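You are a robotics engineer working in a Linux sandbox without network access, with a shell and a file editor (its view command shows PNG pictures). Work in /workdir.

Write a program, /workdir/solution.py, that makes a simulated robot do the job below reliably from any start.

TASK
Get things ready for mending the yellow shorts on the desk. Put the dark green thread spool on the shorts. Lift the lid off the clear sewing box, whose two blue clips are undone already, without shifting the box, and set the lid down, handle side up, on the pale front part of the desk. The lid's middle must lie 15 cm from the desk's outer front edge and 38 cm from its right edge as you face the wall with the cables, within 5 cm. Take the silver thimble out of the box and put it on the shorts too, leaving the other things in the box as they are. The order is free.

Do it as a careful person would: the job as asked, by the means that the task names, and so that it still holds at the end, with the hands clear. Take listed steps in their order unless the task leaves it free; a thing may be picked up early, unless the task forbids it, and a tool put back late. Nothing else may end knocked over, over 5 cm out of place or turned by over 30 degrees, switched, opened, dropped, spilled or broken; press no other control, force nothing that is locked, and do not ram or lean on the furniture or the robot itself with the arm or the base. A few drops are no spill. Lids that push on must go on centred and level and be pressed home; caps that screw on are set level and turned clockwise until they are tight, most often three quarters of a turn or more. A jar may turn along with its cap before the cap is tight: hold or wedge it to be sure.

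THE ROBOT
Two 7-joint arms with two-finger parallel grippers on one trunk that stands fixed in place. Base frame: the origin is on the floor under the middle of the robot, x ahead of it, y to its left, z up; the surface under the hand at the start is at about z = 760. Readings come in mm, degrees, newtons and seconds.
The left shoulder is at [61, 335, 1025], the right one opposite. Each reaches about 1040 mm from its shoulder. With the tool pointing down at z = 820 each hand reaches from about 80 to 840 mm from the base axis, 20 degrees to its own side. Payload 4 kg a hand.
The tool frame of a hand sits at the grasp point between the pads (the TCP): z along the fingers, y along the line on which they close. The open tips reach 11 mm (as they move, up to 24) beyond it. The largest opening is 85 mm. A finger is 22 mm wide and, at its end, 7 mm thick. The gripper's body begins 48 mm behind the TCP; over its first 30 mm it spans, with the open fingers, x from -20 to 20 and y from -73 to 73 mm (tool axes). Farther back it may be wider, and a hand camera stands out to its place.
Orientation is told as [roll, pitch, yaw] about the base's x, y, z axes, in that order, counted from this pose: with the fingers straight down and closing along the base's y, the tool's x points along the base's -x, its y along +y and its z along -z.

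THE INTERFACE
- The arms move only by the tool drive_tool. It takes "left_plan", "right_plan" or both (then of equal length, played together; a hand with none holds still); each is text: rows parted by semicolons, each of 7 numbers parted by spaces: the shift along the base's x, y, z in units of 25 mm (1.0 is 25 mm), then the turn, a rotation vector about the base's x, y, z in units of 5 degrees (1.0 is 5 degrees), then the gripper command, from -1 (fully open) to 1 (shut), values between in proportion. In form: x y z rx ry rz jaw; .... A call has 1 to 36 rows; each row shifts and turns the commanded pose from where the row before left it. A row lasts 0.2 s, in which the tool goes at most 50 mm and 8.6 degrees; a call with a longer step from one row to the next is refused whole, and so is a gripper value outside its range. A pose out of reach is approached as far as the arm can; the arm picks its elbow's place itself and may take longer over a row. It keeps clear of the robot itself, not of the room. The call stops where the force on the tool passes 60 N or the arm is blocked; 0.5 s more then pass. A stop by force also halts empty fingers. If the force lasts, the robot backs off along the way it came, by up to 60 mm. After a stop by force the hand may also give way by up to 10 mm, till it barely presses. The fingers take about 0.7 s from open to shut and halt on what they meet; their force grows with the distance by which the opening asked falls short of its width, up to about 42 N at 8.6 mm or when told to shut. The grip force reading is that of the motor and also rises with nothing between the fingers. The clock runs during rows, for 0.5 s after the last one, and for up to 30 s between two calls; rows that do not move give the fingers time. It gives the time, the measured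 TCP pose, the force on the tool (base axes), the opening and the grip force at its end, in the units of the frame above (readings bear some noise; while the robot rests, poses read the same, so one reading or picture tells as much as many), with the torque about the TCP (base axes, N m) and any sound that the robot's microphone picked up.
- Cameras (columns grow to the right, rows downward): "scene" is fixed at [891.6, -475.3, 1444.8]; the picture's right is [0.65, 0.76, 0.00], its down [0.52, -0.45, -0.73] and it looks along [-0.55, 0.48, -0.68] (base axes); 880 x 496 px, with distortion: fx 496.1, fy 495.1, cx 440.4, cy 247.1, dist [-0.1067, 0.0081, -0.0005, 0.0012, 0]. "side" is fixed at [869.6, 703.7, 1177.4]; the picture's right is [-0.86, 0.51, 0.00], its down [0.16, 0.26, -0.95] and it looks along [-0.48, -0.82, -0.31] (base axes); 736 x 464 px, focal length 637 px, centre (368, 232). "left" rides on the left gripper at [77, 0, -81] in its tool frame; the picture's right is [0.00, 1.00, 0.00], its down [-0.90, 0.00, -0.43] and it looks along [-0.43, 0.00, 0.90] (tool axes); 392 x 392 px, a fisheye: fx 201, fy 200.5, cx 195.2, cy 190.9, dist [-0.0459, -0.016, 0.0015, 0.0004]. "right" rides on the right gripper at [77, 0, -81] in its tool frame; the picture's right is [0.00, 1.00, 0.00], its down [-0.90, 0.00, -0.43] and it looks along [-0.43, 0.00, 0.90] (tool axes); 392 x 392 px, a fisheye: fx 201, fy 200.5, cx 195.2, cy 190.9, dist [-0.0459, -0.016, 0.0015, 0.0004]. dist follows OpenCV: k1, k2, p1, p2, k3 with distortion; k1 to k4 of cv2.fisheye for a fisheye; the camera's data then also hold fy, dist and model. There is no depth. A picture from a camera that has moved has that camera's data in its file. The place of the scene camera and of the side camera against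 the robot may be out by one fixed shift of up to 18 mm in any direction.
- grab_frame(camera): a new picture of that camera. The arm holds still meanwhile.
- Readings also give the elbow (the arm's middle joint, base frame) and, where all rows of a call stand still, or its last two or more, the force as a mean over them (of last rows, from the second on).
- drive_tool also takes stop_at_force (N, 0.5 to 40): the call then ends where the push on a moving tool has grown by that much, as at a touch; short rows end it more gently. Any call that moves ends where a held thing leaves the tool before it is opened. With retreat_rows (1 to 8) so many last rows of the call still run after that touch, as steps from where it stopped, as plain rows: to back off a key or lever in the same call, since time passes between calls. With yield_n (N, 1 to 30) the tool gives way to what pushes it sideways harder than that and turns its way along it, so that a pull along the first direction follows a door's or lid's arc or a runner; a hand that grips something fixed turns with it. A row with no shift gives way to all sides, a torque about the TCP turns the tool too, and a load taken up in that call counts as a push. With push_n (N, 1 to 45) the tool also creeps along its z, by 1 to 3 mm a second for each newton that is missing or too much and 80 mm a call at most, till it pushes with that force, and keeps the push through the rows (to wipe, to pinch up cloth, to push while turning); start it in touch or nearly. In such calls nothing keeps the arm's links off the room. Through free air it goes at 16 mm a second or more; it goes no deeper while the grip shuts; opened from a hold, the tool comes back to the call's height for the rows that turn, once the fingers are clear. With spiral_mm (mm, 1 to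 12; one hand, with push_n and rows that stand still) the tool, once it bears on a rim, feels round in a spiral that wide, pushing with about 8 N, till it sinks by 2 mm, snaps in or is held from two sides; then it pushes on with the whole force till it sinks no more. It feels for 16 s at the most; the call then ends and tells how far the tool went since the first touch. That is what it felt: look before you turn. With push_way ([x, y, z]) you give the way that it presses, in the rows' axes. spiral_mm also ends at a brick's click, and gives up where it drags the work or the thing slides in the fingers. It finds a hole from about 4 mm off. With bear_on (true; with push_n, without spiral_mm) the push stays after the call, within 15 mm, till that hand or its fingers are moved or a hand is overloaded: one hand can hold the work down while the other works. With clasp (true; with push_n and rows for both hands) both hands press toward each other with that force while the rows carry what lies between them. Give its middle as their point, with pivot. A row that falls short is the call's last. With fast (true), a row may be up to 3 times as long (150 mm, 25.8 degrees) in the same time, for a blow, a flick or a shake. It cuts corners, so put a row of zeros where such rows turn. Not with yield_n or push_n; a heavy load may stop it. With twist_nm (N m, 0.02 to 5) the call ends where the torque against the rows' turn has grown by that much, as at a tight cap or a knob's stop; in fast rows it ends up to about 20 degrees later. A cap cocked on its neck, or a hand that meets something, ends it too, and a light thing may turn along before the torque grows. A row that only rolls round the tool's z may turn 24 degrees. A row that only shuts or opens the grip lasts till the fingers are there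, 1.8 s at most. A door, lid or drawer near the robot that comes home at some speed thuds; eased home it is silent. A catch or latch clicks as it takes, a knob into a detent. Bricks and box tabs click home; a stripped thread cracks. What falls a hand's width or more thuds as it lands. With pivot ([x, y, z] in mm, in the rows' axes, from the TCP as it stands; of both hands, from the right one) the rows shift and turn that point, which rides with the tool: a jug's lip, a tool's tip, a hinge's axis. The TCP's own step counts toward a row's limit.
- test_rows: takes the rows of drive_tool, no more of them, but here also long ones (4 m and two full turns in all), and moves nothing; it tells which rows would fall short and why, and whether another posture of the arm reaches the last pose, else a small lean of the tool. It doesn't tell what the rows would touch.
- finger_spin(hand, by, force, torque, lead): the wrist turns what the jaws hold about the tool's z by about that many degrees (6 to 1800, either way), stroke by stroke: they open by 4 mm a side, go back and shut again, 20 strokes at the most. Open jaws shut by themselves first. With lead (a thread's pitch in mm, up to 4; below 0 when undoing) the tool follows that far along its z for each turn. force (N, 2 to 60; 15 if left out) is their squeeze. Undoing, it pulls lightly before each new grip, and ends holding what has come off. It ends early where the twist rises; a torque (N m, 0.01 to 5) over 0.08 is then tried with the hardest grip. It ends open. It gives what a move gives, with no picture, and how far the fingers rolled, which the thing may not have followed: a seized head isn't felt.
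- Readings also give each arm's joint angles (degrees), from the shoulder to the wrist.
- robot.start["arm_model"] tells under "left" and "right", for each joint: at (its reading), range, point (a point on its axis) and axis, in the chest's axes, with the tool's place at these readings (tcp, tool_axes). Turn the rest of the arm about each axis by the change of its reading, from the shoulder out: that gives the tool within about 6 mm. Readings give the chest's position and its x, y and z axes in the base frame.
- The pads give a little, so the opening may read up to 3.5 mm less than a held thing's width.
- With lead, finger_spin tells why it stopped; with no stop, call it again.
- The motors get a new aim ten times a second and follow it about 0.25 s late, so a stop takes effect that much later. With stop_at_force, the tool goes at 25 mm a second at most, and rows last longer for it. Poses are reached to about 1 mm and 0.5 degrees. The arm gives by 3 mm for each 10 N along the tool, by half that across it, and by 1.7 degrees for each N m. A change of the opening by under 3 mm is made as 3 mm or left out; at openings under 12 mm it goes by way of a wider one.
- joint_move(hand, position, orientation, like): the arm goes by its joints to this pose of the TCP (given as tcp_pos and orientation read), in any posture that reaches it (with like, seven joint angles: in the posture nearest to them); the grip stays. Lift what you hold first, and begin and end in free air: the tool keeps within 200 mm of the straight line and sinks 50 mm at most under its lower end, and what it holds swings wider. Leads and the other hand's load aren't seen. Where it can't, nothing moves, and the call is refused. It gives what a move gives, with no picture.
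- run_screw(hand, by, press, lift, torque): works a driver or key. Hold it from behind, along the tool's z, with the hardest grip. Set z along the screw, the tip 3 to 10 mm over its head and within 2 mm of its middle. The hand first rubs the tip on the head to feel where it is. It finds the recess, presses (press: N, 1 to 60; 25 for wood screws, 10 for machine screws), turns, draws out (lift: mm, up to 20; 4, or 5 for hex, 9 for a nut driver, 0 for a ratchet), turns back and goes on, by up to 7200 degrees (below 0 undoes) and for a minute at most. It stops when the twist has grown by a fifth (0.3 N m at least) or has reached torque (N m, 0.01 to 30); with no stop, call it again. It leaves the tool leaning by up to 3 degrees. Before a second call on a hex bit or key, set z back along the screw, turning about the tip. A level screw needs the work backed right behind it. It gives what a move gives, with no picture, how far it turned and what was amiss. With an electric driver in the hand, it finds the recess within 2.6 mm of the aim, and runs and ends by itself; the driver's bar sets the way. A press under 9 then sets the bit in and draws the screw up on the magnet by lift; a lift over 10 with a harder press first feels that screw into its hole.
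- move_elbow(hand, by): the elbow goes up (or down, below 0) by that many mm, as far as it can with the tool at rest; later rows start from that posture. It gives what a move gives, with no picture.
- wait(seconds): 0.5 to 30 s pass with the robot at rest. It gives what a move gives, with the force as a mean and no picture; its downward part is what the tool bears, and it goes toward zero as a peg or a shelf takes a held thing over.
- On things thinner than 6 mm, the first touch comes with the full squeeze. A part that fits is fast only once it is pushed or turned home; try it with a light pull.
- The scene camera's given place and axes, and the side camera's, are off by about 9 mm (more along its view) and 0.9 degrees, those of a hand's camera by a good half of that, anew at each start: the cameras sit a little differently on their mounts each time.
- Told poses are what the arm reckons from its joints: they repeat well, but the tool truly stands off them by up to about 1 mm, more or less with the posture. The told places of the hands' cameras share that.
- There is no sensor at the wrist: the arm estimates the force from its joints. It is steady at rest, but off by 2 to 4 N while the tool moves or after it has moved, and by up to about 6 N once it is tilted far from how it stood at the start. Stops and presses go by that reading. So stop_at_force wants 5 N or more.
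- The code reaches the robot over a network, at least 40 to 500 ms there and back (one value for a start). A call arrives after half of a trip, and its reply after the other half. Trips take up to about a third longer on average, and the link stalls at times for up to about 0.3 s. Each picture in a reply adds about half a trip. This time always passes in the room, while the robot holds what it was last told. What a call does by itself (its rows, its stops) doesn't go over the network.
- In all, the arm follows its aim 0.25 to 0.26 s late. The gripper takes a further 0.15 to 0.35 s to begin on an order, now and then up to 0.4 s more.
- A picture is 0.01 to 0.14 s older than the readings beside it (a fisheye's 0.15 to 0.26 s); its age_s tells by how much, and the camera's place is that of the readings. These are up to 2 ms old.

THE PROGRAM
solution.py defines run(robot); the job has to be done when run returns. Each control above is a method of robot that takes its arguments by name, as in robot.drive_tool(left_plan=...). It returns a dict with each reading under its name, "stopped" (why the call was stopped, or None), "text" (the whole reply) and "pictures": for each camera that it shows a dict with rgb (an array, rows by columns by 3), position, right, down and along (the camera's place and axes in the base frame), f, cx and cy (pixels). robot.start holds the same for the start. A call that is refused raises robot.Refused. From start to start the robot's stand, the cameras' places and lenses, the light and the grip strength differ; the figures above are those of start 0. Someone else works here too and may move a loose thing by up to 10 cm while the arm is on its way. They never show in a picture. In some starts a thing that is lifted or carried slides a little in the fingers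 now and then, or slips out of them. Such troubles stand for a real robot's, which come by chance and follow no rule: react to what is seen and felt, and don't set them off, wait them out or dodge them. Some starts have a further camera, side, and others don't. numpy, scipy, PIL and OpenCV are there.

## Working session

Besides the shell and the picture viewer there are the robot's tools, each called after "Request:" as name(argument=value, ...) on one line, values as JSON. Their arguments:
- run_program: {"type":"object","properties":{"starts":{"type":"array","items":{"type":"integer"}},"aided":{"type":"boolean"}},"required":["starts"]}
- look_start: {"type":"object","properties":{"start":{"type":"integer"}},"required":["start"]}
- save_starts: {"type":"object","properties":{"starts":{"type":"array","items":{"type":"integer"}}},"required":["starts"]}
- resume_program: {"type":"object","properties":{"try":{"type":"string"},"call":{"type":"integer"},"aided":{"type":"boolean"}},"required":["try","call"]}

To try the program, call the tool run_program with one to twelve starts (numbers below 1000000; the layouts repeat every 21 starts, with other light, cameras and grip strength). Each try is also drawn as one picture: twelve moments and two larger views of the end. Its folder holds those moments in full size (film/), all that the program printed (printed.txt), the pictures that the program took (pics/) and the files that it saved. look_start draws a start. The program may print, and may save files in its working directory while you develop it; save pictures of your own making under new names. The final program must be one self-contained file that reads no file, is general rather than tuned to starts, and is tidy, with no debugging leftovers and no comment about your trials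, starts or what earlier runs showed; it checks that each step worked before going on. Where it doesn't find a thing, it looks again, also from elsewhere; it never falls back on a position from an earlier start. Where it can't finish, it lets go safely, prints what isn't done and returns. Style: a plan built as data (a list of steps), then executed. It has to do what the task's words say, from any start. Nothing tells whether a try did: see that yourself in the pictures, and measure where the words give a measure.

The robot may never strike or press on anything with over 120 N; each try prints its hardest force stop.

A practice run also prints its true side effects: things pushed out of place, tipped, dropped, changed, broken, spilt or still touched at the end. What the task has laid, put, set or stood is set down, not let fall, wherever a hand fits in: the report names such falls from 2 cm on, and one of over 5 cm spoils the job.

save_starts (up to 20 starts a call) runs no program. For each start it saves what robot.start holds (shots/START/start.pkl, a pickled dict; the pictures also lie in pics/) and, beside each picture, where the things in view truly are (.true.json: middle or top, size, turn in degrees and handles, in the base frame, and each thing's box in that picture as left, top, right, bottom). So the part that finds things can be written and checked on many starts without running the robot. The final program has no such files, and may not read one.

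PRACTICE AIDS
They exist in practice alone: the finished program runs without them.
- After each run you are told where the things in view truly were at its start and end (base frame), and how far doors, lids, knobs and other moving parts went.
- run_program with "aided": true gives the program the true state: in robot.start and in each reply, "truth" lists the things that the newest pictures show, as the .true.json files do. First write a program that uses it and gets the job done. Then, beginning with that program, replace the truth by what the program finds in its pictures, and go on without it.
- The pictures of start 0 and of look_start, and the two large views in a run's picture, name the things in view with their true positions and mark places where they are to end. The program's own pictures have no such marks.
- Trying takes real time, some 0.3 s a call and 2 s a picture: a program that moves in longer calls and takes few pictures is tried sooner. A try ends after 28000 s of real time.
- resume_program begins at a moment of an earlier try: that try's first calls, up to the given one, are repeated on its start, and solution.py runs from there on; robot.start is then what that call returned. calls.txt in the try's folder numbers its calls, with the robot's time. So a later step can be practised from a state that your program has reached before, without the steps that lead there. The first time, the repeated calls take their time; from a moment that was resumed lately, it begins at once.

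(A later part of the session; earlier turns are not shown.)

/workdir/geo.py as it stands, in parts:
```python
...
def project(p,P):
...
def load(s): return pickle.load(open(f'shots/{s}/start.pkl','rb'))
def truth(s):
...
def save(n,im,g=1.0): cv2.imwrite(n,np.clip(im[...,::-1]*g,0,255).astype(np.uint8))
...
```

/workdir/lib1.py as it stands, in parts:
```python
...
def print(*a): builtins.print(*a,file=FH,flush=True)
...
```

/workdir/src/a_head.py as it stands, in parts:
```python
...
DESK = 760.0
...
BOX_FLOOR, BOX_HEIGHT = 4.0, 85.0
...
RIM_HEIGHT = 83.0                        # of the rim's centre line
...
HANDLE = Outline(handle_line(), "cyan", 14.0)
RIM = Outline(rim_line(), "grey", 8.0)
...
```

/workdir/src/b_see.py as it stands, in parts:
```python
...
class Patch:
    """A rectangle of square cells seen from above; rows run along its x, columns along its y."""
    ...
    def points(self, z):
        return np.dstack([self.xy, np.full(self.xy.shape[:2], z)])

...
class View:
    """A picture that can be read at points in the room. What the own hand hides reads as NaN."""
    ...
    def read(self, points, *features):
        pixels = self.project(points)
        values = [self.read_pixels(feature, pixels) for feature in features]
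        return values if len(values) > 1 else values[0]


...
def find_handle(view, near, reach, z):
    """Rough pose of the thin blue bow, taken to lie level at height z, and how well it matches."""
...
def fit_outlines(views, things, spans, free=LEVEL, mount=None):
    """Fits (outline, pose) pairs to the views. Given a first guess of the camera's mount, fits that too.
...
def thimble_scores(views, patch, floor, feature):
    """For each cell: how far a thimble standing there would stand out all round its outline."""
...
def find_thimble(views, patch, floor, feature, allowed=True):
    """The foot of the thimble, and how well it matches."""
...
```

View /workdir/start0/pics/000_scene.png

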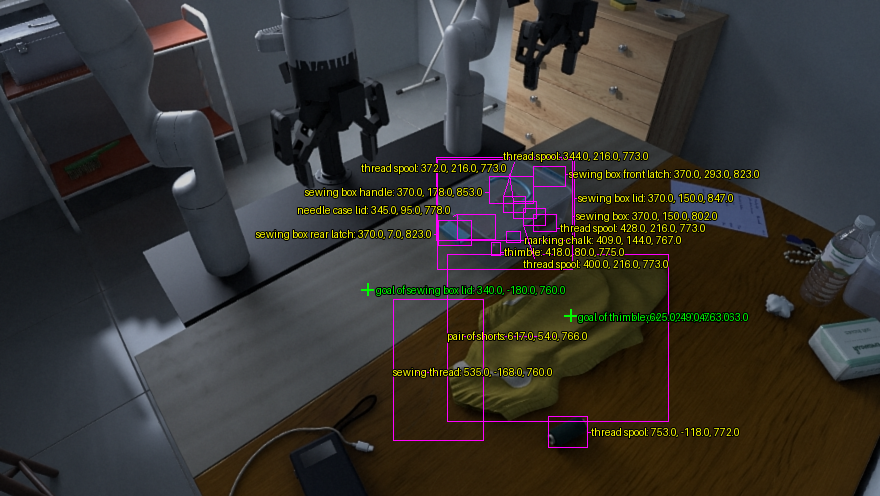

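View /workdir/runs/008_start5/film.png

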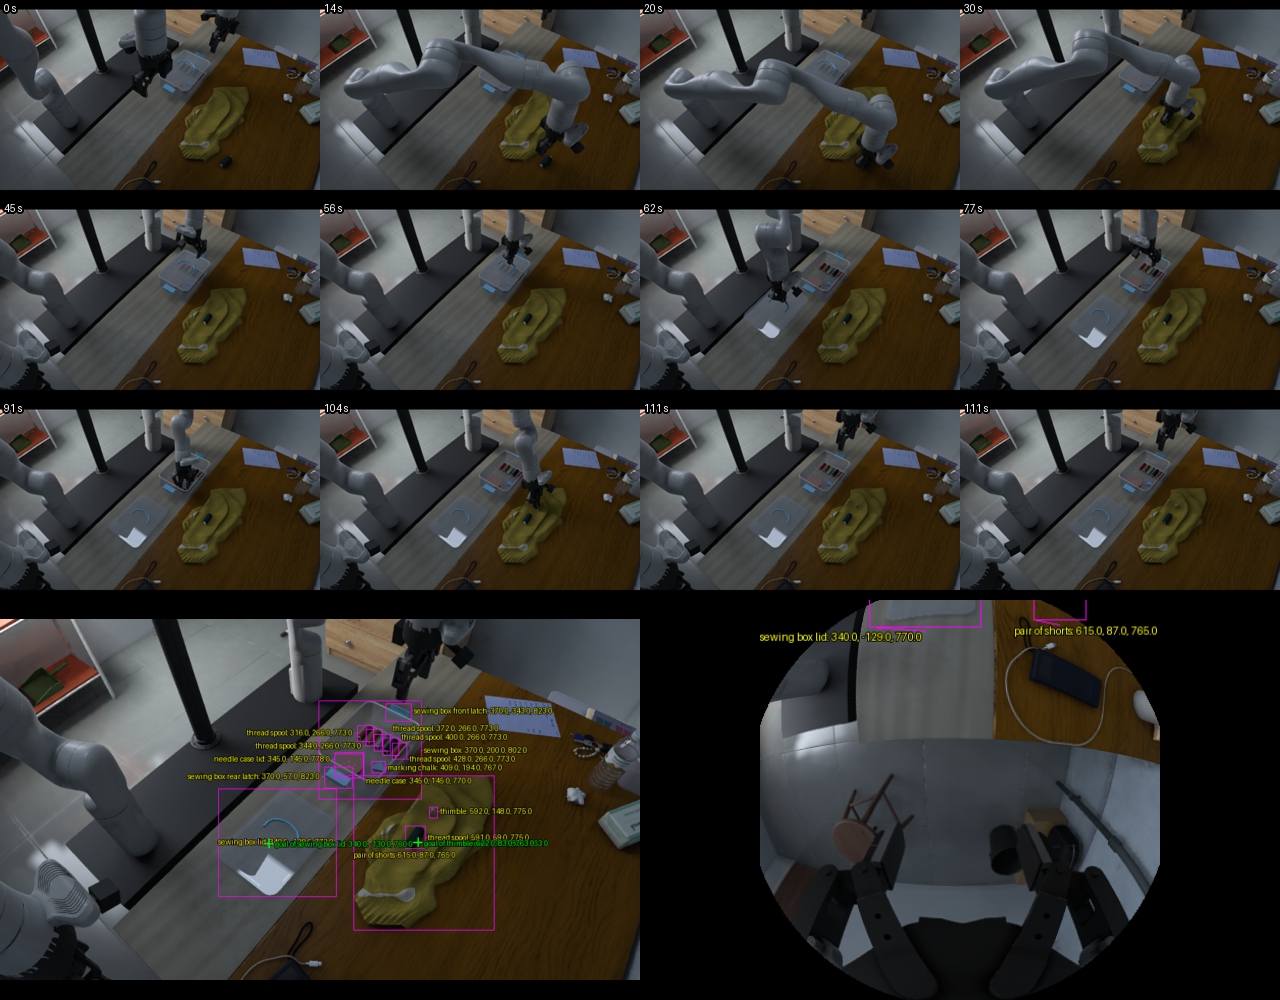

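```bash
cd /workdir && cat runs/008_start5/log.txt | cut -c1-220; nproc; free -g
```

```text
l t 2.6 [ 399.6  380.5 1080.4] [60.3 -0.1 -0.3] w 85.3 g 0.1 F [ 0.8 -1.   0.3] J [-22   5 -15  95   1  80 127]  []
r t 6.0 [ 349.7 -320.3 1080.2] [-89.9   0.2   0.1] w 85.3 g 0.0 F [ 1.1  0.8 -0.3] J [-10  -2 -11 103  -1  80  89]  []
r t 10.6 [ 449.5  -49.3 1060. ] [-180.    30.1    0. ] w 85.3 g 0.0 F [-1.3 -2.  -1.9] J [ 33  11 -20 100  34  55 -69]  []
r t 13.6 [731.  -61.5 899.4] [-196.1    9.8    0. ] w 85.3 g 0.0 F [-1.4 -0.2 -0.5] J [ 21  62 -15  33  20  79 -46]  []
       thread spool [753.0, -68.0, 772.0] -16.0 90 None [758.0, 787.0]
       pair of shorts [617.0, 104.0, 766.0] None None None None
r t 14.8 [742.6 -65.  841.1] [-196.1   10.     0. ] w 85.3 g 0.1 F [-1.6  0.6  0.6] J [ 20  66 -14  35  20  73 -46]  []
       thread spool [753.0, -68.0, 772.0] -16.0 90 None [758.0, 787.0]
r t 18.1 [751.4 -67.  782.9] [-196.1    9.9    0. ] w 85.3 g 0.1 F [0.7 0.6 0.3] J [ 20  70 -13  36  20  68 -46]  []
r t 19.7 [751.1 -67.3 783.6] [-196.1   10.     0. ] w 58.0 g 43.2 F [-0.2  0.1  1.7] J [ 20  70 -13  36  20  68 -46]  []
       thread spool [753.0, -68.0, 772.0] -15.0 90 None [758.0, 787.0]
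r t 21.9 [751.1 -67.1 828.4] [-196.1   10.    -0.1] w 58.0 g 42.5 F [ 0.4 -0.1 -1.2] J [ 20  68 -13  33  20  73 -45]  []
       thread spool [753.0, -67.0, 817.0] -15.0 90 None [803.0, 831.0]
r t 24.9 [592.1  58.8 825.5] [-180.    -0.1   -0.1] w 58.0 g 42.4 F [-0.7  0.1  0.2] J [ 29  61 -20  49  18  72 -45]  []
       thread spool [592.0, 59.0, 814.0] 171.0 90 None [801.0, 827.0]
r t 29.2 [591.4  59.4 785.6] [-180.1    0.    -0.3] w 58.0 g 42.0 F [-0.6  0.3  1. ] J [ 29  64 -20  52  19  67 -45] stopped in row 17 (right hand): the force on the tool changed by as much as was asked; the commanded po
       thread spool [591.0, 59.0, 774.0] 160.0 90 None [761.0, 787.0]
r t 30.2 [591.7  58.1 786.5] [-180.1    0.    -0.2] w 58.0 g 42.6 F [-0.2 -0.5 -0.4] J [ 29  63 -20  52  19  67 -45]  []
r t 31.4 [591.7  58.2 786.6] [-180.1    0.    -0.2] w 72.9 g 0.1 F [-0.2 -0.7 -0.5] J [ 29  63 -20  52  19  67 -45]  []
r t 34.0 [561.7  58.9 917.3] [-180.1    0.1   -0.3] w 72.9 g 0.0 F [ 0.2  1.  -0.8] J [ 30  52 -20  50  16  79 -46]  []
       thread spool [591.0, 58.0, 775.0] -42.0 89 None [762.0, 788.0]
       pair of shorts [615.0, 87.0, 766.0] None None None None
r t 38.5 [ 400.2 -521.7 1049.5] [-90.1   0.1   0.3] w 72.9 g 0.0 F [-0.5  0.6 -0.2] J [-64  16 -45  92  12  77 107]  []
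l t 41.1 [369.7 220.2 971.7] [ 0.2  0.  -0.2] w 85.3 g 0.1 F [ 0.3 -0.3  0. ] J [ -8  10 -31 112   6  60 154]  []
l t 44.7 [370.3 220.4 941.5] [90.3  0.  -0.1] w 85.3 g 0.1 F [ 0.1 -1.   1.3] J [  5  11 -17 116   4  53  66]  []
l t 48.3 [369.9 220.4 941.5] [180.2  -0.1  -0.2] w 85.3 g 0.1 F [0.7 0.2 0.7] J [ 16  11  -4 116   1  54 -21]  []
l t 49.3 [369.5 242.3 931.2] [180.2  -0.2  -0.1] w 85.3 g 0.0 F [ 0.5 -0.6  0.1] J [ 13  11  -3 118   1  51 -17]  []
       sewing box [370.0, 200.0, 802.0] 0.0 0 None [760.0, 845.0]
       sewing box lid [370.0, 200.0, 847.0] 0.0 0 None [837.0, 857.0]
l t 51.0 [369.2 242.2 889.3] [180.1  -0.3  -0.2] w 22.5 g 0.1 F [ 0.9 -0.8  1.5] J [ 13  15  -3 122   1  43 -17]  []
       sewing box [370.0, 200.0, 802.0] 0.0 0 None [760.0, 845.0]
       sewing box lid [370.0, 200.0, 847.0] 0.0 0 None [837.0, 857.0]
l t 54.1 [369.8 242.1 873.2] [180.1  -0.3  -0.2] w 22.5 g 0.0 F [ 0.3 -0.2  2. ] J [ 13  18  -3 123   2  40 -17] stopped in row 11 (left hand): the force on the tool changed by as much as was asked; the commanded pose no
l t 54.9 [370.  241.9 874.2] [180.1  -0.3  -0.2] w 22.5 g 0.0 F [0.6 0.5 0.5] J [ 14  17  -3 123   2  40 -17]  []
l t 56.1 [370.1 241.9 874.2] [180.   -0.3  -0.2] w 8.0 g 42.8 F [0.5 0.6 0.7] J [ 13  17  -3 123   2  40 -17]  []
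       sewing box [370.0, 200.0, 802.0] 0.0 0 None [760.0, 845.0]
       sewing box lid [370.0, 200.0, 847.0] 0.0 0 None [837.0, 857.0]
       sewing box handle [370.0, 228.0, 853.0] None None 0.0 None
l t 58.3 [370.1 242.7 899.5] [180.1  -0.3  -0.3] w 8.0 g 43.0 F [ 0.5 -0.9 -0.5] J [ 13  14  -3 121   1  45 -17]  []
       sewing box [370.0, 200.0, 802.0] 0.0 0 None [760.0, 845.0]
       sewing box lid [370.0, 201.0, 872.0] 0.0 0 None [862.0, 882.0]
       sewing box handle [370.0, 229.0, 878.0] None None 0.1 None
l t 62.3 [340.4 -87.3 898.5] [180.1  -0.1  -0.1] w 8.0 g 42.9 F [ 0.4 -0.5  0.1] J [ 52  34  -7  87   5  59 -60]  []
       sewing box [370.0, 200.0, 802.0] 0.0 0 None [760.0, 845.0]
       sewing box lid [341.0, -129.0, 871.0] 0.0 1 None [860.0, 883.0]
       sewing box handle [341.0, -101.0, 877.0] None None 0.6 None
l t 64.7 [339.7 -86.8 810.9] [180.1  -0.1  -0.1] w 8.0 g 42.9 F [ 1.7 -0.2 -0.1] J [ 52  42  -6  93   6  46 -61]  []
       sewing box lid [340.0, -129.0, 784.0] 0.0 1 None [772.0, 795.0]
       sewing box handle [340.0, -100.0, 790.0] None None 0.5 None
l t 67.2 [339.5 -86.8 797.1] [180.1  -0.1   0. ] w 8.0 g 42.8 F [ 0.8 -0.4  1. ] J [ 52  43  -6  93   6  44 -61] stopped in row 9 (left hand): the force on the tool changed by as much as was asked; the commanded pose now
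l t 68.4 [339.5 -86.8 797.1] [180.1  -0.1   0. ] w 21.6 g 0.1 F [ 0.7 -0.4  1.1] J [ 52  43  -6  93   6  44 -61]  []
l t 70.2 [340.1 -87.3 927.6] [180.1  -0.1   0. ] w 21.6 g 0.1 F [ 0.7  0.3 -0.2] J [ 52  32  -7  85   4  63 -59]  []
       sewing box lid [340.0, -129.0, 770.0] 0.0 0 None [760.0, 780.0]
       sewing box handle [340.0, -101.0, 776.0] None None -0.0 None
l t 73.0 [369.9 200.4 927.2] [180.   -0.1   0. ] w 85.3 g 0.1 F [ 0.7 -1.3  0.3] J [ 20  13  -2 116   1  51 -23]  []
l t 76.7 [370.5 180.3 917.2] [90.  -0.2 -0.4] w 85.3 g 0.1 F [ 0.8 -1.  -0.5] J [ 10  16 -20 116   8  49  56]  []
l t 80.3 [400.8 199.8 917.5] [ 0.2  0.  -0.6] w 85.3 g 0.0 F [ 0.2 -1.5  1.1] J [-11  22 -41 112  17  52 141]  []
[410.94119967 136.12877139 794.45462609] 7.867353493581675
l t 86.1 [413.2 134.4 894.6] [153.1  25.1   6. ] w 31.3 g 0.0 F [2.2 0.2 1.6] J [ 13  14 -11 132 -26  10  30]  []
l t 88.1 [412.6 134.6 834.1] [153.  25.   6.] w 31.3 g 0.1 F [ 0.2 -0.3  1.7] J [  5  26 -24 136 -28  -6  33]  []
       thimble [418.0, 130.0, 775.0] 0.0 0 None [764.0, 786.0]
       sewing box [370.0, 200.0, 802.0] 0.0 0 None [760.0, 845.0]
l t 91.3 [412.2 135.3 794.5] [153.  25.   6.] w 31.3 g 0.0 F [2.  0.2 0.1] J [  3  35 -27 138 -25 -16  32]  []
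       thimble [418.0, 130.0, 775.0] 0.0 0 None [764.0, 786.0]
       sewing box [370.0, 200.0, 802.0] 0.0 0 None [760.0, 845.0]
l t 93.8 [412.6 135.  795. ] [153.  25.   6.] w 16.8 g 25.6 F [ 2.3 -0.1  0.4] J [  3  35 -26 138 -25 -16  32]  []
       thimble [419.0, 130.0, 776.0] 8.0 5 None [763.0, 788.0]
       sewing box [370.0, 200.0, 802.0] 0.0 0 None [760.0, 845.0]
l t 96.4 [412.9 134.5 899.4] [153.   25.1   6. ] w 16.8 g 26.1 F [ 1.8  0.4 -0.9] J [ 17  13  -7 132 -30  12  33]  []
       thimble [419.0, 129.0, 880.0] 8.0 5 None [868.0, 892.0]
       sewing box [370.0, 200.0, 802.0] 0.0 0 None [760.0, 845.0]
l t 100.0 [584.6 150.2 829.1] [180.   24.9   6. ] w 16.8 g 25.5 F [ 0.6 -0.1  1.7] J [ 29  36  12 110 -26  10   5]  []
       thimble [592.0, 148.0, 810.0] 35.0 5 None [798.0, 822.0]
l t 104.2 [585.9 148.9 792.2] [180.1  25.3   6.3] w 16.8 g 25.9 F [2.6 0.  4. ] J [ 25  40   6 112 -26   3   6] stopped in row 17 (left hand): the force on the tool changed by as much as was asked; the commanded pose now
       thimble [593.0, 147.0, 773.0] 35.0 4 None [761.0, 785.0]
l t 105.2 [584.7 150.2 793. ] [179.9  25.    5.9] w 16.8 g 26.3 F [2.9 0.4 2.5] J [ 25  40   7 112 -26   4   6]  []
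l t 106.2 [584.7 150.2 793. ] [179.9  25.    5.9] w 30.0 g 0.1 F [2.9 0.7 2.2] J [ 25  40   7 112 -26   4   6]  []
l t 108.8 [555.2 150.1 923.6] [179.9  25.1   5.9] w 30.0 g 0.0 F [1.5 0.4 0.5] J [ 40  23  25 110 -18  23  -3]  []
       thimble [592.0, 148.0, 775.0] 35.0 6 None [763.0, 787.0]
       thread spool [591.0, 59.0, 775.0] -45.0 89 None [762.0, 788.0]
       sewing box [370.0, 200.0, 802.0] 0.0 0 None [760.0, 845.0]
l t 111.0 [ 449.   201.  1049.6] [180.   -0.1  -0.5] w 85.3 g 0.0 F [ 0.5 -0.7  0.4] J [ 42  15  31  90  -8  77 -10]  []
2
               total        used        free      shared  buff/cache   available
Mem:               3           0           3           0           0           3
Swap:              0           0           0
```

```bash
cd /workdir && python3 -c "
from geo import *
T=truth(0)
for k,v in T.items(): print(k,v)
"; cat start0/pics/000_scene.json | head -50; ls runs/008_start5 runs/008_start5/pics | head -80; cat runs/008_start5/printed.txt | head -60
```

```text
thread spool {'name': 'thread spool', 'centre': [753.0, -118.0, 772.0], 'size': [25.0, 25.0, 58.0], 'yaw': -16.0, 'tilt': 90, 'foot_top_z': [758.0, 787.0], 'box': [113, 331, 136, 364]}
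pair of shorts {'name': 'pair of shorts', 'centre': [617.0, 54.0, 766.0], 'corners': [[664.0, 305.0, 763.0], [600.0, 255.0, 766.0], [555.0, -171.0, 762.0], [682.0, -164.0, 761.0]], 'top_z': 782.0, 'own_corners': [[539.0, 187.0, 761.0], [525.0, 191.0, 761.0], [555.0, -171.0, 762.0], [505.0, -48.0, 762.0]], 'lies_open': 0.56, 'box': [164, 303, 395, 464]}
sewing box lid {'name': 'sewing box lid', 'centre': [370.0, 150.0, 847.0], 'size': [174.0, 243.0, 20.0], 'yaw': 0.0, 'tilt': 0, 'foot_top_z': [837.0, 857.0], 'box': [379, 268, 601, 364]}
desk top {'name': 'desk top', 'top': [648.0, 74.0, 760.0], 'size': [1244.0, 885.0], 'yaw': -90.0}
thimble {'name': 'thimble', 'centre': [418.0, 80.0, 775.0], 'size': [19.0, 18.0, 22.0], 'yaw': 0.0, 'tilt': 0, 'foot_top_z': [764.0, 786.0], 'box': [410, 337, 424, 357]}
sewing box handle {'name': 'sewing box handle', 'centre': [370.0, 178.0, 853.0], 'handles': [[370.0, 188.0, 853.0]], 'moves': 'turns', 'axis': [1.0, 0.0, 0.0], 'pivot': [370.0, 150.0, 853.0], 'now': -0.0, 'shut_open': [0.0, 180.0], 'box': [453, 294, 525, 322]}
sewing box rear latch {'name': 'sewing box rear latch', 'centre': [370.0, 7.0, 823.0], 'handles': [[370.0, 0.0, 816.0]], 'moves': 'turns', 'axis': [1.0, 0.0, 0.0], 'pivot': [370.0, 25.0, 825.0], 'now': 100.0, 'shut_open': [0.0, 100.0], 'box': [395, 276, 442, 295]}
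sewing box front latch {'name': 'sewing box front latch', 'centre': [370.0, 293.0, 823.0], 'handles': [[370.0, 300.0, 816.0]], 'moves': 'turns', 'axis': [-1.0, 0.0, 0.0], 'pivot': [370.0, 274.0, 825.0], 'now': 100.0, 'shut_open': [0.0, 100.0], 'box': [535, 358, 597, 391]}
sewing box {'name': 'sewing box', 'centre': [370.0, 150.0, 802.0], 'size': [170.0, 240.0, 85.0], 'yaw': 0.0, 'tilt': 0, 'foot_top_z': [760.0, 845.0], 'box': [380, 270, 599, 429]}
marking chalk {'name': 'marking chalk', 'centre': [409.0, 144.0, 767.0], 'size': [37.0, 33.0, 6.0], 'yaw': 20.0, 'tilt': 0, 'foot_top_z': [764.0, 770.0], 'box': [435, 361, 464, 377]}
needle case lid {'name': 'needle case lid', 'centre': [345.0, 95.0, 778.0], 'size': [76.0, 76.0, 3.0], 'yaw': 0.0, 'tilt': 0, 'foot_top_z': [776.0, 779.0], 'box': [439, 324, 496, 350]}
sewing thread {'name': 'sewing thread', 'centre': [535.0, -168.0, 760.0], 'corners': [[593.0, -309.0, 760.0], [487.0, -24.0, 760.0], [487.0, -24.0, 760.0], [593.0, -309.0, 760.0]], 'top_z': 760.0, 'box': [201, 286, 335, 338]}
{"position": [891.6, -475.3, 1444.8], "right": [0.6546, 0.756, 0.0], "down": [0.5177, -0.4483, -0.7288], "along": [-0.5509, 0.4771, -0.6848], "f": 496.1, "cx": 440.4, "cy": 247.1, "fy": 495.1, "dist": [-0.1067, 0.0081, -0.0005, 0.0012, 0], "model": "radial", "age_s": 0.019}runs/008_start5:
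calls.txt
film
film.png
log.pkl
log.txt
pics
printed.txt
solution.py

runs/008_start5/pics:
000_left.json
000_left.png
000_right.json
000_right.png
000_scene.json
000_scene.png
000_side.json
000_side.png
004_right.json
004_right.png
006_right.json
006_right.png
009_right.json
009_right.png
011_right.json
011_right.png
013_right.json
013_right.png
016_right.json
016_right.png
018_right.json
018_right.png
021_right.json
021_right.png
023_right.json
023_right.png
028_right.json
028_right.png
032_left.json
032_left.png
035_left.json
035_left.png
037_left.json
037_left.png
039_left.json
039_left.png
042_left.json
042_left.png
047_left.json
047_left.png
049_left.json
049_left.png
052_left.json
052_left.png
054_left.json
054_left.png
059_left.json
059_left.png
061_left.json
061_left.png
064_left.json
064_left.png
066_left.json
066_left.png
069_left.json
069_left.png
071_left.json
071_left.png
074_left.json
074_left.png
076_left.json
076_left.png
079_left.json
079_left.png
081_left.json
081_left.png
084_left.json
084_left.png
088_left.json
```

```bash
cd /workdir && cat > t2.py <<'EOF'
import sys,time,pickle
from geo import load,truth,save
exec(open('src/a_head.py').read()+open('src/b_see.py').read())
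np.set_printoptions(suppress=True,linewidth=200,precision=1)
class H:
    def __init__(s,e,mount=None):
        s.mount=np.zeros(6) if mount is None else mount; s.width=e[6]; s.at=e[4]; s.axes=e[5]
def th(e,name):
    for t in e[3] or []:
        if t['name']==name and not (name=='thread spool' and t['size'][0]<22): return t
for run in ['007_start1']+[f'008_start{s}' for s in (2,4,5,6,7,8,9)]:
    L=pickle.load(open(f'runs/{run}/log.pkl','rb'))
    lid=[e for e in L if e[0]=='lid']
    b=np.array(th(lid[0],'sewing box')['centre'])
    views=[View(e[2],H(e)) for e in lid[:4]]
    t=time.time()
    m,p=find_handle(views[0],b+[30,-20,0],150,853)
    rim=np.array([p[0],p[1],DESK+RIM_HEIGHT,p[3],0,0])
    f=fit_outlines(views,[(HANDLE,p)],(10,6,4,3),mount=np.zeros(6))
    print(run,b,'%.2f'%m,p,'->',f.poses[0],np.round(f.mount,2),np.round(f.matched*100).astype(int),round(time.time()-t,1))
    p=f.poses[0]; rim=np.array([p[0],p[1],DESK+RIM_HEIGHT,p[3],0,0])
    g=fit_outlines(views,[(HANDLE,p),(RIM,rim)],(6,4,3),mount=f.mount)
    print('     ',g.poses[0],g.poses[1],np.round(g.mount*10),np.round(g.matched*100).astype(int).tolist())
    mount=g.mount
    tv=[e for e in L if e[0]=='thimble']
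    views=[View(e[2],H(e,mount)) for e in tv]
    g=fit_outlines(views[:3],[(RIM,rim)],(6,4,3))
    print('     open',g.poses[0],np.round(g.matched*100).astype(int).tolist())
    g2=fit_outlines(views[:3],[(RIM,rim)],(6,4,3),mount=mount)
    print('     open+mount',g2.poses[0],np.round(g2.mount*10))
    T=np.array(th(tv[-1],'thimble')['centre'])
    patch=Patch(g.poses[0],(70,105),1.5,g.poses[0][3])
    for vs in (views[:3],views[:1],views[1:2],views[2:3],views[3:4],views[4:5]):
        t=time.time()
        c,s=find_thimble(vs,patch,DESK+BOX_FLOOR,'dusk')
        sc=thimble_scores(vs,patch,DESK+BOX_FLOOR,'dusk')
        second=np.where(np.linalg.norm(patch.xy-T[:2],axis=-1)>15,sc,-1).max()
        print('      thimble',c[:2]-T[:2],'%.2f second %.2f'%(s,second),round(time.time()-t,1))
EOF
python3 t2.py
```

```text
007_start1 [520. 200. 802.] 0.94 [515.  197.5 853.    0.    0.    0. ] -> [518.7 199.7 853.   -1.5   0.    0. ] [ 0.9  1.4  0.6 -0.4  0.1  0. ] [[75 50 16 16]] 0.2
      [518.8 199.5 853.   -1.3   0.    0. ] [519.4 200.2 843.   -0.2   0.    0. ] [20. 13. 30. -5. -2.  1.] [[75, 50, 16, 7], [77, 71, 60, 66]]
     open [519.4 199.7 843.   -0.2   0.    0. ] [[64, 80, 82]]
     open+mount [519.5 199.9 843.   -0.5   0.    0. ] [18. 21. 23. -4. -3.  5.]
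      thimble [-72.4 151.4] 0.69 second 0.68 0.4
      thimble [-74.  123.8] 0.98 second 0.97 0.1
      thimble [-15.7 129.9] 0.89 second 0.86 0.1
      thimble [  9.9 120.4] 0.84 second 0.81 0.1
      thimble [9.4 0.2] 1.00 second 0.28 0.1
      thimble [ 2.7 -0.3] 0.96 second 0.19 0.1
008_start2 [520. 150. 802.] 0.96 [517.5 152.5 853.    0.    0.    0. ] -> [518.7 149.6 853.   -3.1   0.    0. ] [-1.6  2.6  6.4  0.1 -0.3 -0. ] [[75 41 16  2]] 0.2
      [519.1 149.5 853.   -3.2   0.    0. ] [519.9 150.1 843.    0.2   0.    0. ] [-33.  22.  86.  -1.   2.  -3.] [[59, 43, 14, 11], [77, 82, 60, 52]]
     open [520.  149.  843.    0.3   0.    0. ] [[62, 82, 79]]
     open+mount [520.1 149.3 843.   -0.2   0.    0. ] [-28.  30.  85.   0.   0.   3.]
      thimble [-72.5 152.4] 0.68 second 0.68 0.4
      thimble [-73.7 122.3] 0.88 second 0.88 0.1
      thimble [ 14.1 126.9] 0.97 second 0.88 0.1
      thimble [ 10.3 121.4] 0.81 second 0.78 0.1
      thimble [ 9.1 -0.4] 0.95 second 0.34 0.1
      thimble [ 18.6 149.1] 0.49 second 0.43 0.1
008_start4 [470. 150. 802.] 0.94 [467.5 150.  853.    0.    0.    0. ] -> [467.6 149.  853.   -1.5   0.    0. ] [-0.5  0.1  1.4 -0.1 -0.1  0. ] [[73 45  7 11]] 0.2
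      [468.1 148.8 853.   -2.7   0.    0. ] [468.8 149.2 843.   -0.2   0.    0. ] [ -8. -19.  49.  -8.   0.  -2.] [[61, 36, 9, 11], [82, 78, 70, 70]]
     open [468.8 148.7 843.   -0.3   0.    0. ] [[71, 80, 88]]
     open+mount [468.9 148.8 843.   -0.5   0.    0. ] [ -4. -17.  42.  -8.  -2.   1.]
      thimble [-73.1 151.7] 0.64 second 0.64 0.3
      thimble [-20.6 113.1] 0.98 second 0.96 0.1
      thimble [ 10.8 127.5] 0.89 second 0.84 0.1
      thimble [  9.7 122.2] 0.89 second 0.89 0.1
      thimble [ 8.5 -0.1] 1.00 second 0.53 0.1
      thimble [-0.9  1.4] 0.71 second 0.56 0.1
008_start5 [370. 200. 802.] 0.96 [367.5 202.5 853.    0.    0.    0. ] -> [368.1 200.1 853.   -0.9   0.    0. ] [-0.3  0.4  7.3  0.1  0.   0.1] [[48 27 16  2]] 0.2
      [367.9 200.  853.   -3.1   0.    0. ] [368.5 200.6 843.   -1.5   0.    0. ] [  7.   4. 109.  -1.  -4.  12.] [[41, 27, 18, 2], [74, 82, 57, 64]]
     open [369.5 200.7 843.   -1.4   0.    0. ] [[79, 80, 70]]
     open+mount [369.2 200.6 843.   -0.9   0.    0. ] [ -4.   5. 112.  -1.  -1.   8.]
      thimble [-71.1 155.7] 0.62 second 0.60 0.3
      thimble [-72.9 126.7] 0.90 second 0.89 0.1
      thimble [-0.4  1. ] 0.92 second 0.75 0.1
      thimble [-15.6 121.4] 0.79 second 0.79 0.1
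      thimble [9.8 0.6] 1.00 second 0.24 0.1
      thimble [-1.7  1.2] 0.77 second 0.42 0.1
008_start6 [420. 150. 802.] 0.93 [417.5 142.5 853.    0.    0.    0. ] -> [420.5 149.7 853.    0.3   0.    0. ] [ 7.  -0.8 -2.4 -1.   0.1 -0.1] [[50 23 32 25]] 0.2
      [420.6 149.4 853.   -0.9   0.    0. ] [420.7 150.  843.    0.5   0.    0. ] [77. 31. 14. -1. -0. -4.] [[48, 20, 23, 20], [78, 78, 72, 80]]
     open [420.4 149.4 843.    0.6   0.    0. ] [[80, 82, 79]]
     open+mount [421.  149.  843.    0.1   0.    0. ] [70. 27.  4. -1. -0.  1.]
      thimble [-73.1 151.3] 0.59 second 0.58 0.3
      thimble [-73.8 152. ] 0.79 second 0.79 0.1
      thimble [2.8 1.6] 1.00 second 0.69 0.1
      thimble [ 10.5 121.1] 0.84 second 0.84 0.1
      thimble [-0.9  0.3] 0.84 second 0.16 0.1
      thimble [ 1.1 -0.5] 1.00 second 0.30 0.1
008_start7 [370. 150. 802.] 0.90 [365. 145. 853.   0.   0.   0.] -> [368.5 149.8 853.   -1.9   0.    0. ] [ 6.8  3.4 11.5  0.1  0.1  0. ] [[64 34  7  0]] 0.2
      [369.2 149.7 853.   -2.2   0.    0. ] [369.6 150.4 843.    0.4   0.    0. ] [ 52.  29. 131.  -2.   5.  -4.] [[57, 36, 9, 2], [75, 71, 61, 57]]
     open [369.5 149.8 843.    0.4   0.    0. ] [[72, 82, 85]]
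     open+mount [369.6 149.8 843.   -0.2   0.    0. ] [ 63.  31. 132.  -2.   1.   1.]
      thimble [-73.3 155. ] 0.73 second 0.72 0.4
      thimble [-74.6 155. ] 0.97 second 0.97 0.1
      thimble [ 12.9 131.7] 0.88 second 0.83 0.1
      thimble [  9.6 123.2] 0.92 second 0.92 0.1
      thimble [9.1 0.4] 0.75 second 0.12 0.1
      thimble [1.4 3.2] 0.68 second 0.14 0.1
008_start8 [520. 200. 802.] 0.91 [507.5 195.  853.    0.    0.    0. ] -> [518.2 199.8 853.   -1.7   0.    0. ] [ 3.6  9.9 -0.4 -0.1  0.1  0. ] [[14  5  0  0]] 0.2
      [518.8 199.5 853.   -5.3   0.    0. ] [519.1 199.9 843.   -0.3   0.    0. ] [24. 89. 38. -5.  2. 12.] [[25, 5, 0, 0], [79, 62, 48, 47]]
     open [518.9 199.3 843.   -0.2   0.    0. ] [[53, 79, 78]]
     open+mount [519.2 199.  843.    0.8   0.    0. ] [ 1. 84. 32. -6.  8.  3.]
      thimble [ 11.1 123.7] 0.71 second 0.70 0.3
      thimble [-74.9 150.4] 1.00 second 1.00 0.1
      thimble [-15.9 130.5] 0.78 second 0.78 0.1
      thimble [ 10.  121.4] 0.95 second 0.95 0.1
      thimble [ 8.6 -0.5] 0.78 second 0.14 0.1
      thimble [2.3 1.6] 0.69 second 0.12 0.1
008_start9 [520. 150. 802.] 0.95 [517.5 155.  853.    0.    0.    0. ] -> [518.1 149.7 853.   -1.3   0.    0. ] [-4.8 -0.6 -1.3 -0.3 -0.   0.1] [[82 25 11 20]] 0.2
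      [518.5 149.8 853.   -0.8   0.    0. ] [519.1 150.3 843.   -0.1   0.    0. ] [-66.  -6.  24.  -4.   6.   3.] [[61, 23, 9, 16], [79, 77, 70, 74]]
     open [519.4 149.6 843.   -0.1   0.    0. ] [[72, 80, 85]]
     open+mount [519.4 149.6 843.    0.    0.    0. ] [-64.  -2.  18.  -4.   5.   1.]
      thimble [-74.2 151.3] 0.60 second 0.60 0.3
      thimble [-74.3 150.2] 0.85 second 0.84 0.1
      thimble [0.4 1.2] 0.90 second 0.65 0.1
      thimble [  9.3 122.1] 0.89 second 0.82 0.1
      thimble [11.3 -0.9] 0.80 second 0.68 0.1
      thimble [-0.3 -2.5] 1.00 second 0.51 0.1
```

```bash
cd /workdir && cat > t3.py <<'EOF'
import sys,time,pickle
from geo import load,truth,save
exec(open('src/a_head.py').read()+open('src/b_see.py').read())
class H:
    def __init__(s,e,mount=None):
        s.mount=np.zeros(6) if mount is None else mount; s.width=e[6]; s.at=e[4]; s.axes=e[5]
rows=[]
for run in sys.argv[2:]:
    L=pickle.load(open(f'runs/{run}/log.pkl','rb'))
    es=[e for e in L if e[0]==sys.argv[1]][:5]
    rows.append(np.hstack([e[2]['rgb'] for e in es]))
save('v/m.png',np.vstack(rows),1.5)
EOF
python3 t3.py lid 008_start5 008_start8 008_start6 && cp v/m.png v/m1.png && python3 t3.py thimble 008_start5 008_start8 008_start2
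```

```text
(no output)
```

View /workdir/v/m1.png

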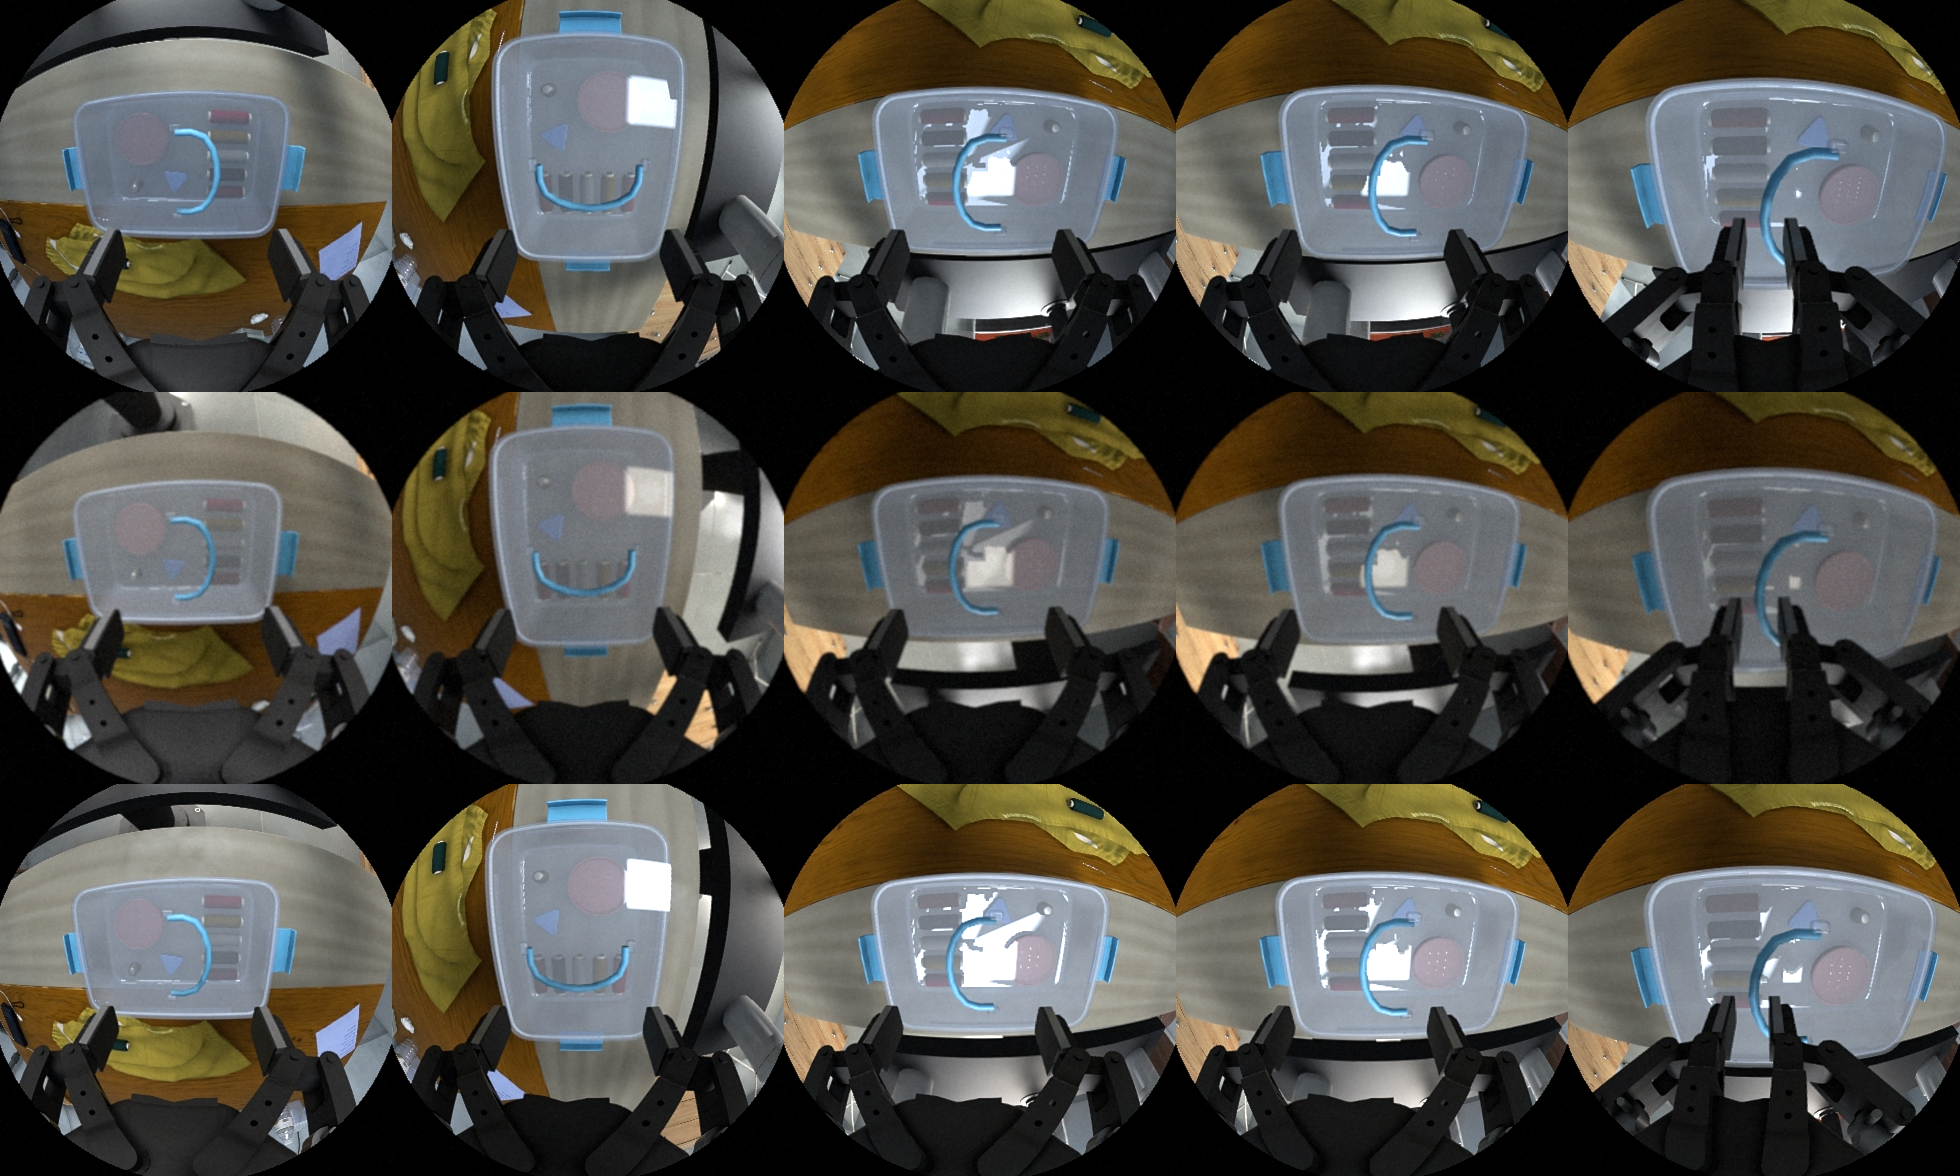

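View /workdir/v/m.png

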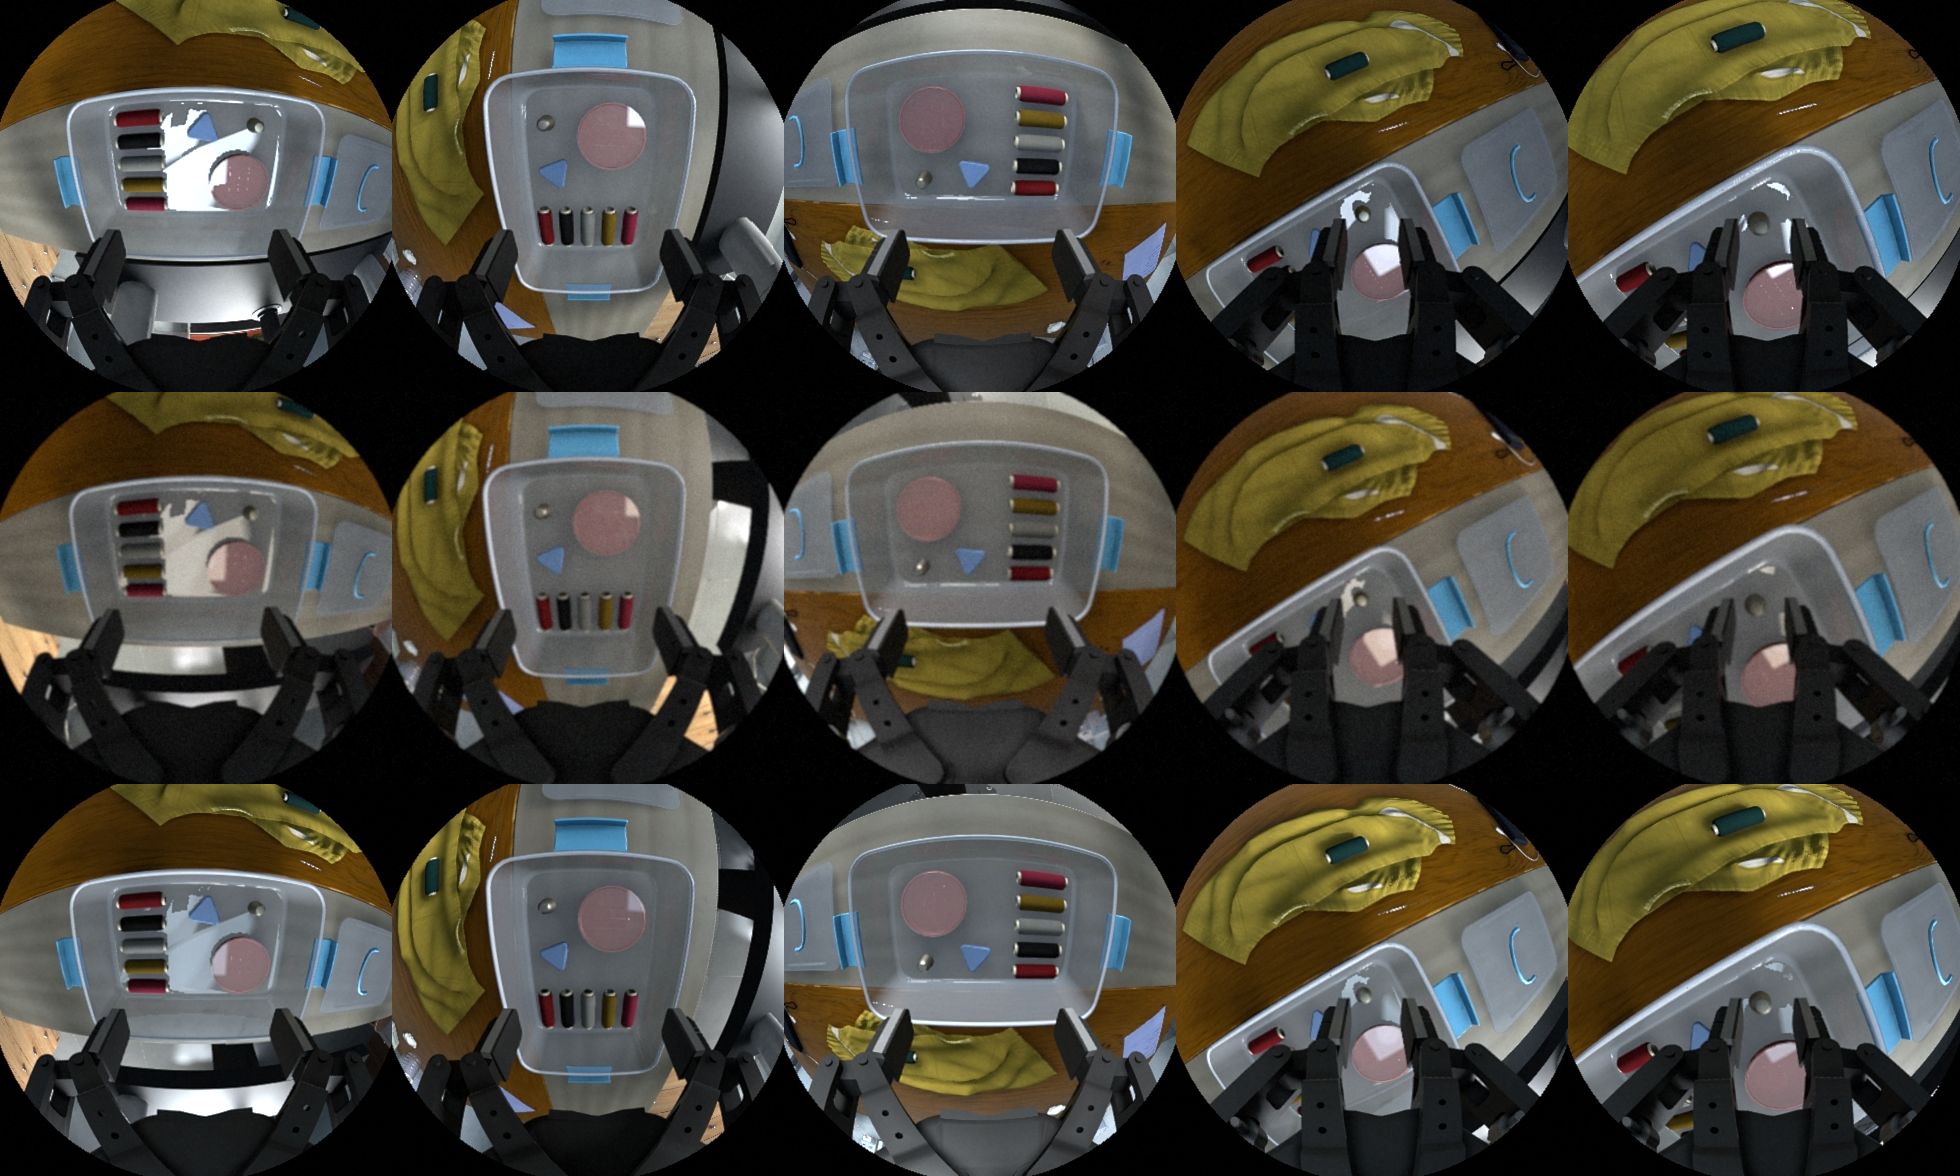

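```bash
cd /workdir && cat > dev.py <<'EOF'
import sys,time,pickle,glob
from geo import load,truth,save
exec(''.join(open(f).read() for f in sorted(glob.glob('src/[ab]_*.py'))))
np.set_printoptions(suppress=True,linewidth=200,precision=1)
class H:
    def __init__(s,e,mount=None):
        s.mount=np.zeros(6) if mount is None else mount; s.width=e[6]; s.at=e[4]; s.axes=e[5]
def th(e,name):
    for t in e[3] or []:
        if t['name']==name and not (name=='thread spool' and t['size'][0]<22): return t
RUNS=['007_start1']+[f'008_start{s}' for s in (2,4,5,6,7,8,9)]
def logof(run): return pickle.load(open(f'runs/{run}/log.pkl','rb'))
def warp(view,patch,z):
    uv=np.nan_to_num(view.project(patch.points(z)),nan=-9).astype(np.float32)
    return cv2.remap(view.picture['rgb'],uv[...,0],uv[...,1],cv2.INTER_CUBIC)[::-1,::-1].copy()
EOF
cat > t4.py <<'EOF'
from dev import *
rows=[]; M={}
for run in RUNS:
    L=logof(run)
    lid=[e for e in L if e[0]=='lid']
    b=np.array(th(lid[0],'sewing box')['centre'])
    views=[View(e[2],H(e)) for e in lid[:4]]
    p=np.array([b[0],b[1],853,0,0,0.]); rim=np.array([b[0],b[1],843,0,0,0.])
    g=fit_outlines(views,[(HANDLE,p),(RIM,rim)],(12,10,9),mount=np.zeros(6)); M[run]=g.mount
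    print(run,g.poses[0]-p,g.poses[1]-rim,np.round(g.mount*10),np.round(g.matched*100).astype(int).tolist())
    tv=[e for e in L if e[0] in('thimble','thimble at')]
    T=np.array(th(tv[-2],'thimble')['centre']); row=[]
    for e in tv:
        v=View(e[2],H(e,g.mount)); c=v.project(T); k=5
        x0,y0=int(c[0])-24,int(c[1])-24
        im=cv2.resize(e[2]['rgb'][y0:y0+48,x0:x0+48],None,fx=k,fy=k,interpolation=cv2.INTER_CUBIC)
        im=np.clip(im*1.6,0,255).astype(np.uint8)
        for r,z in((9.2,764),(6,785)):
            for a in np.arange(12)*np.pi/6:
                q=(v.project(np.array([T[0]+r*np.cos(a),T[1]+r*np.sin(a),z]))-[x0,y0]+.5)*k
                cv2.circle(im,(int(q[0]),int(q[1])),1,(255,0,0) if z<770 else (0,255,0),-1)
        row.append(im)
    rows.append(np.hstack(row))
pickle.dump(M,open('mounts.pkl','wb'))
save('v/m.png',np.vstack(rows[:6]))
EOF
python3 t4.py
```

```text
007_start1 [-1.1 -0.5  0.  -1.3  0.   0. ] [-0.5  0.1  0.  -0.2  0.   0. ] [20.  9. 30. -6. -2.  1.] [[98, 98, 98, 95], [84, 72, 65, 65]]
008_start2 [-0.7 -0.5  0.  -2.   0.   0. ] [-0.2  0.1  0.   0.4  0.   0. ] [-31.  24.  86.  -0.   3.  -4.] [[98, 100, 98, 93], [85, 76, 66, 64]]
008_start4 [-1.6 -1.3  0.  -1.3  0.   0. ] [-1.3 -0.8  0.  -0.2  0.   0. ] [ -1. -19.  49.  -8.  -1.  -2.] [[98, 98, 98, 93], [85, 77, 71, 71]]
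008_start5 [-1.9 -0.1  0.  -2.7  0.   0. ] [-1.7  0.6  0.  -1.4  0.   0. ] [ 10.   5. 111.   0.  -4.  12.] [[95, 98, 95, 93], [82, 79, 71, 73]]
008_start6 [ 0.5 -0.7  0.  -0.6  0.   0. ] [ 0.5 -0.2  0.  -0.1  0.   0. ] [87. 23. 14. -2. -3.  1.] [[100, 100, 98, 95], [80, 79, 72, 76]]
008_start7 [-0.8 -0.2  0.  -1.1  0.   0. ] [-0.5  0.2  0.   0.4  0.   0. ] [ 58.  32. 133.  -1.   4.  -5.] [[98, 98, 95, 95], [84, 75, 76, 76]]
008_start8 [-1.2 -0.9  0.  -1.6  0.   0. ] [-1.  -0.2  0.  -0.5  0.   0. ] [29. 81. 37. -7.  1. 13.] [[100, 100, 95, 95], [89, 79, 59, 61]]
008_start9 [-1.4 -0.4  0.  -0.6  0.   0. ] [-1.   0.2  0.  -0.2  0.   0. ] [-61. -11.  23.  -5.   5.   3.] [[95, 100, 98, 93], [86, 73, 67, 68]]
```

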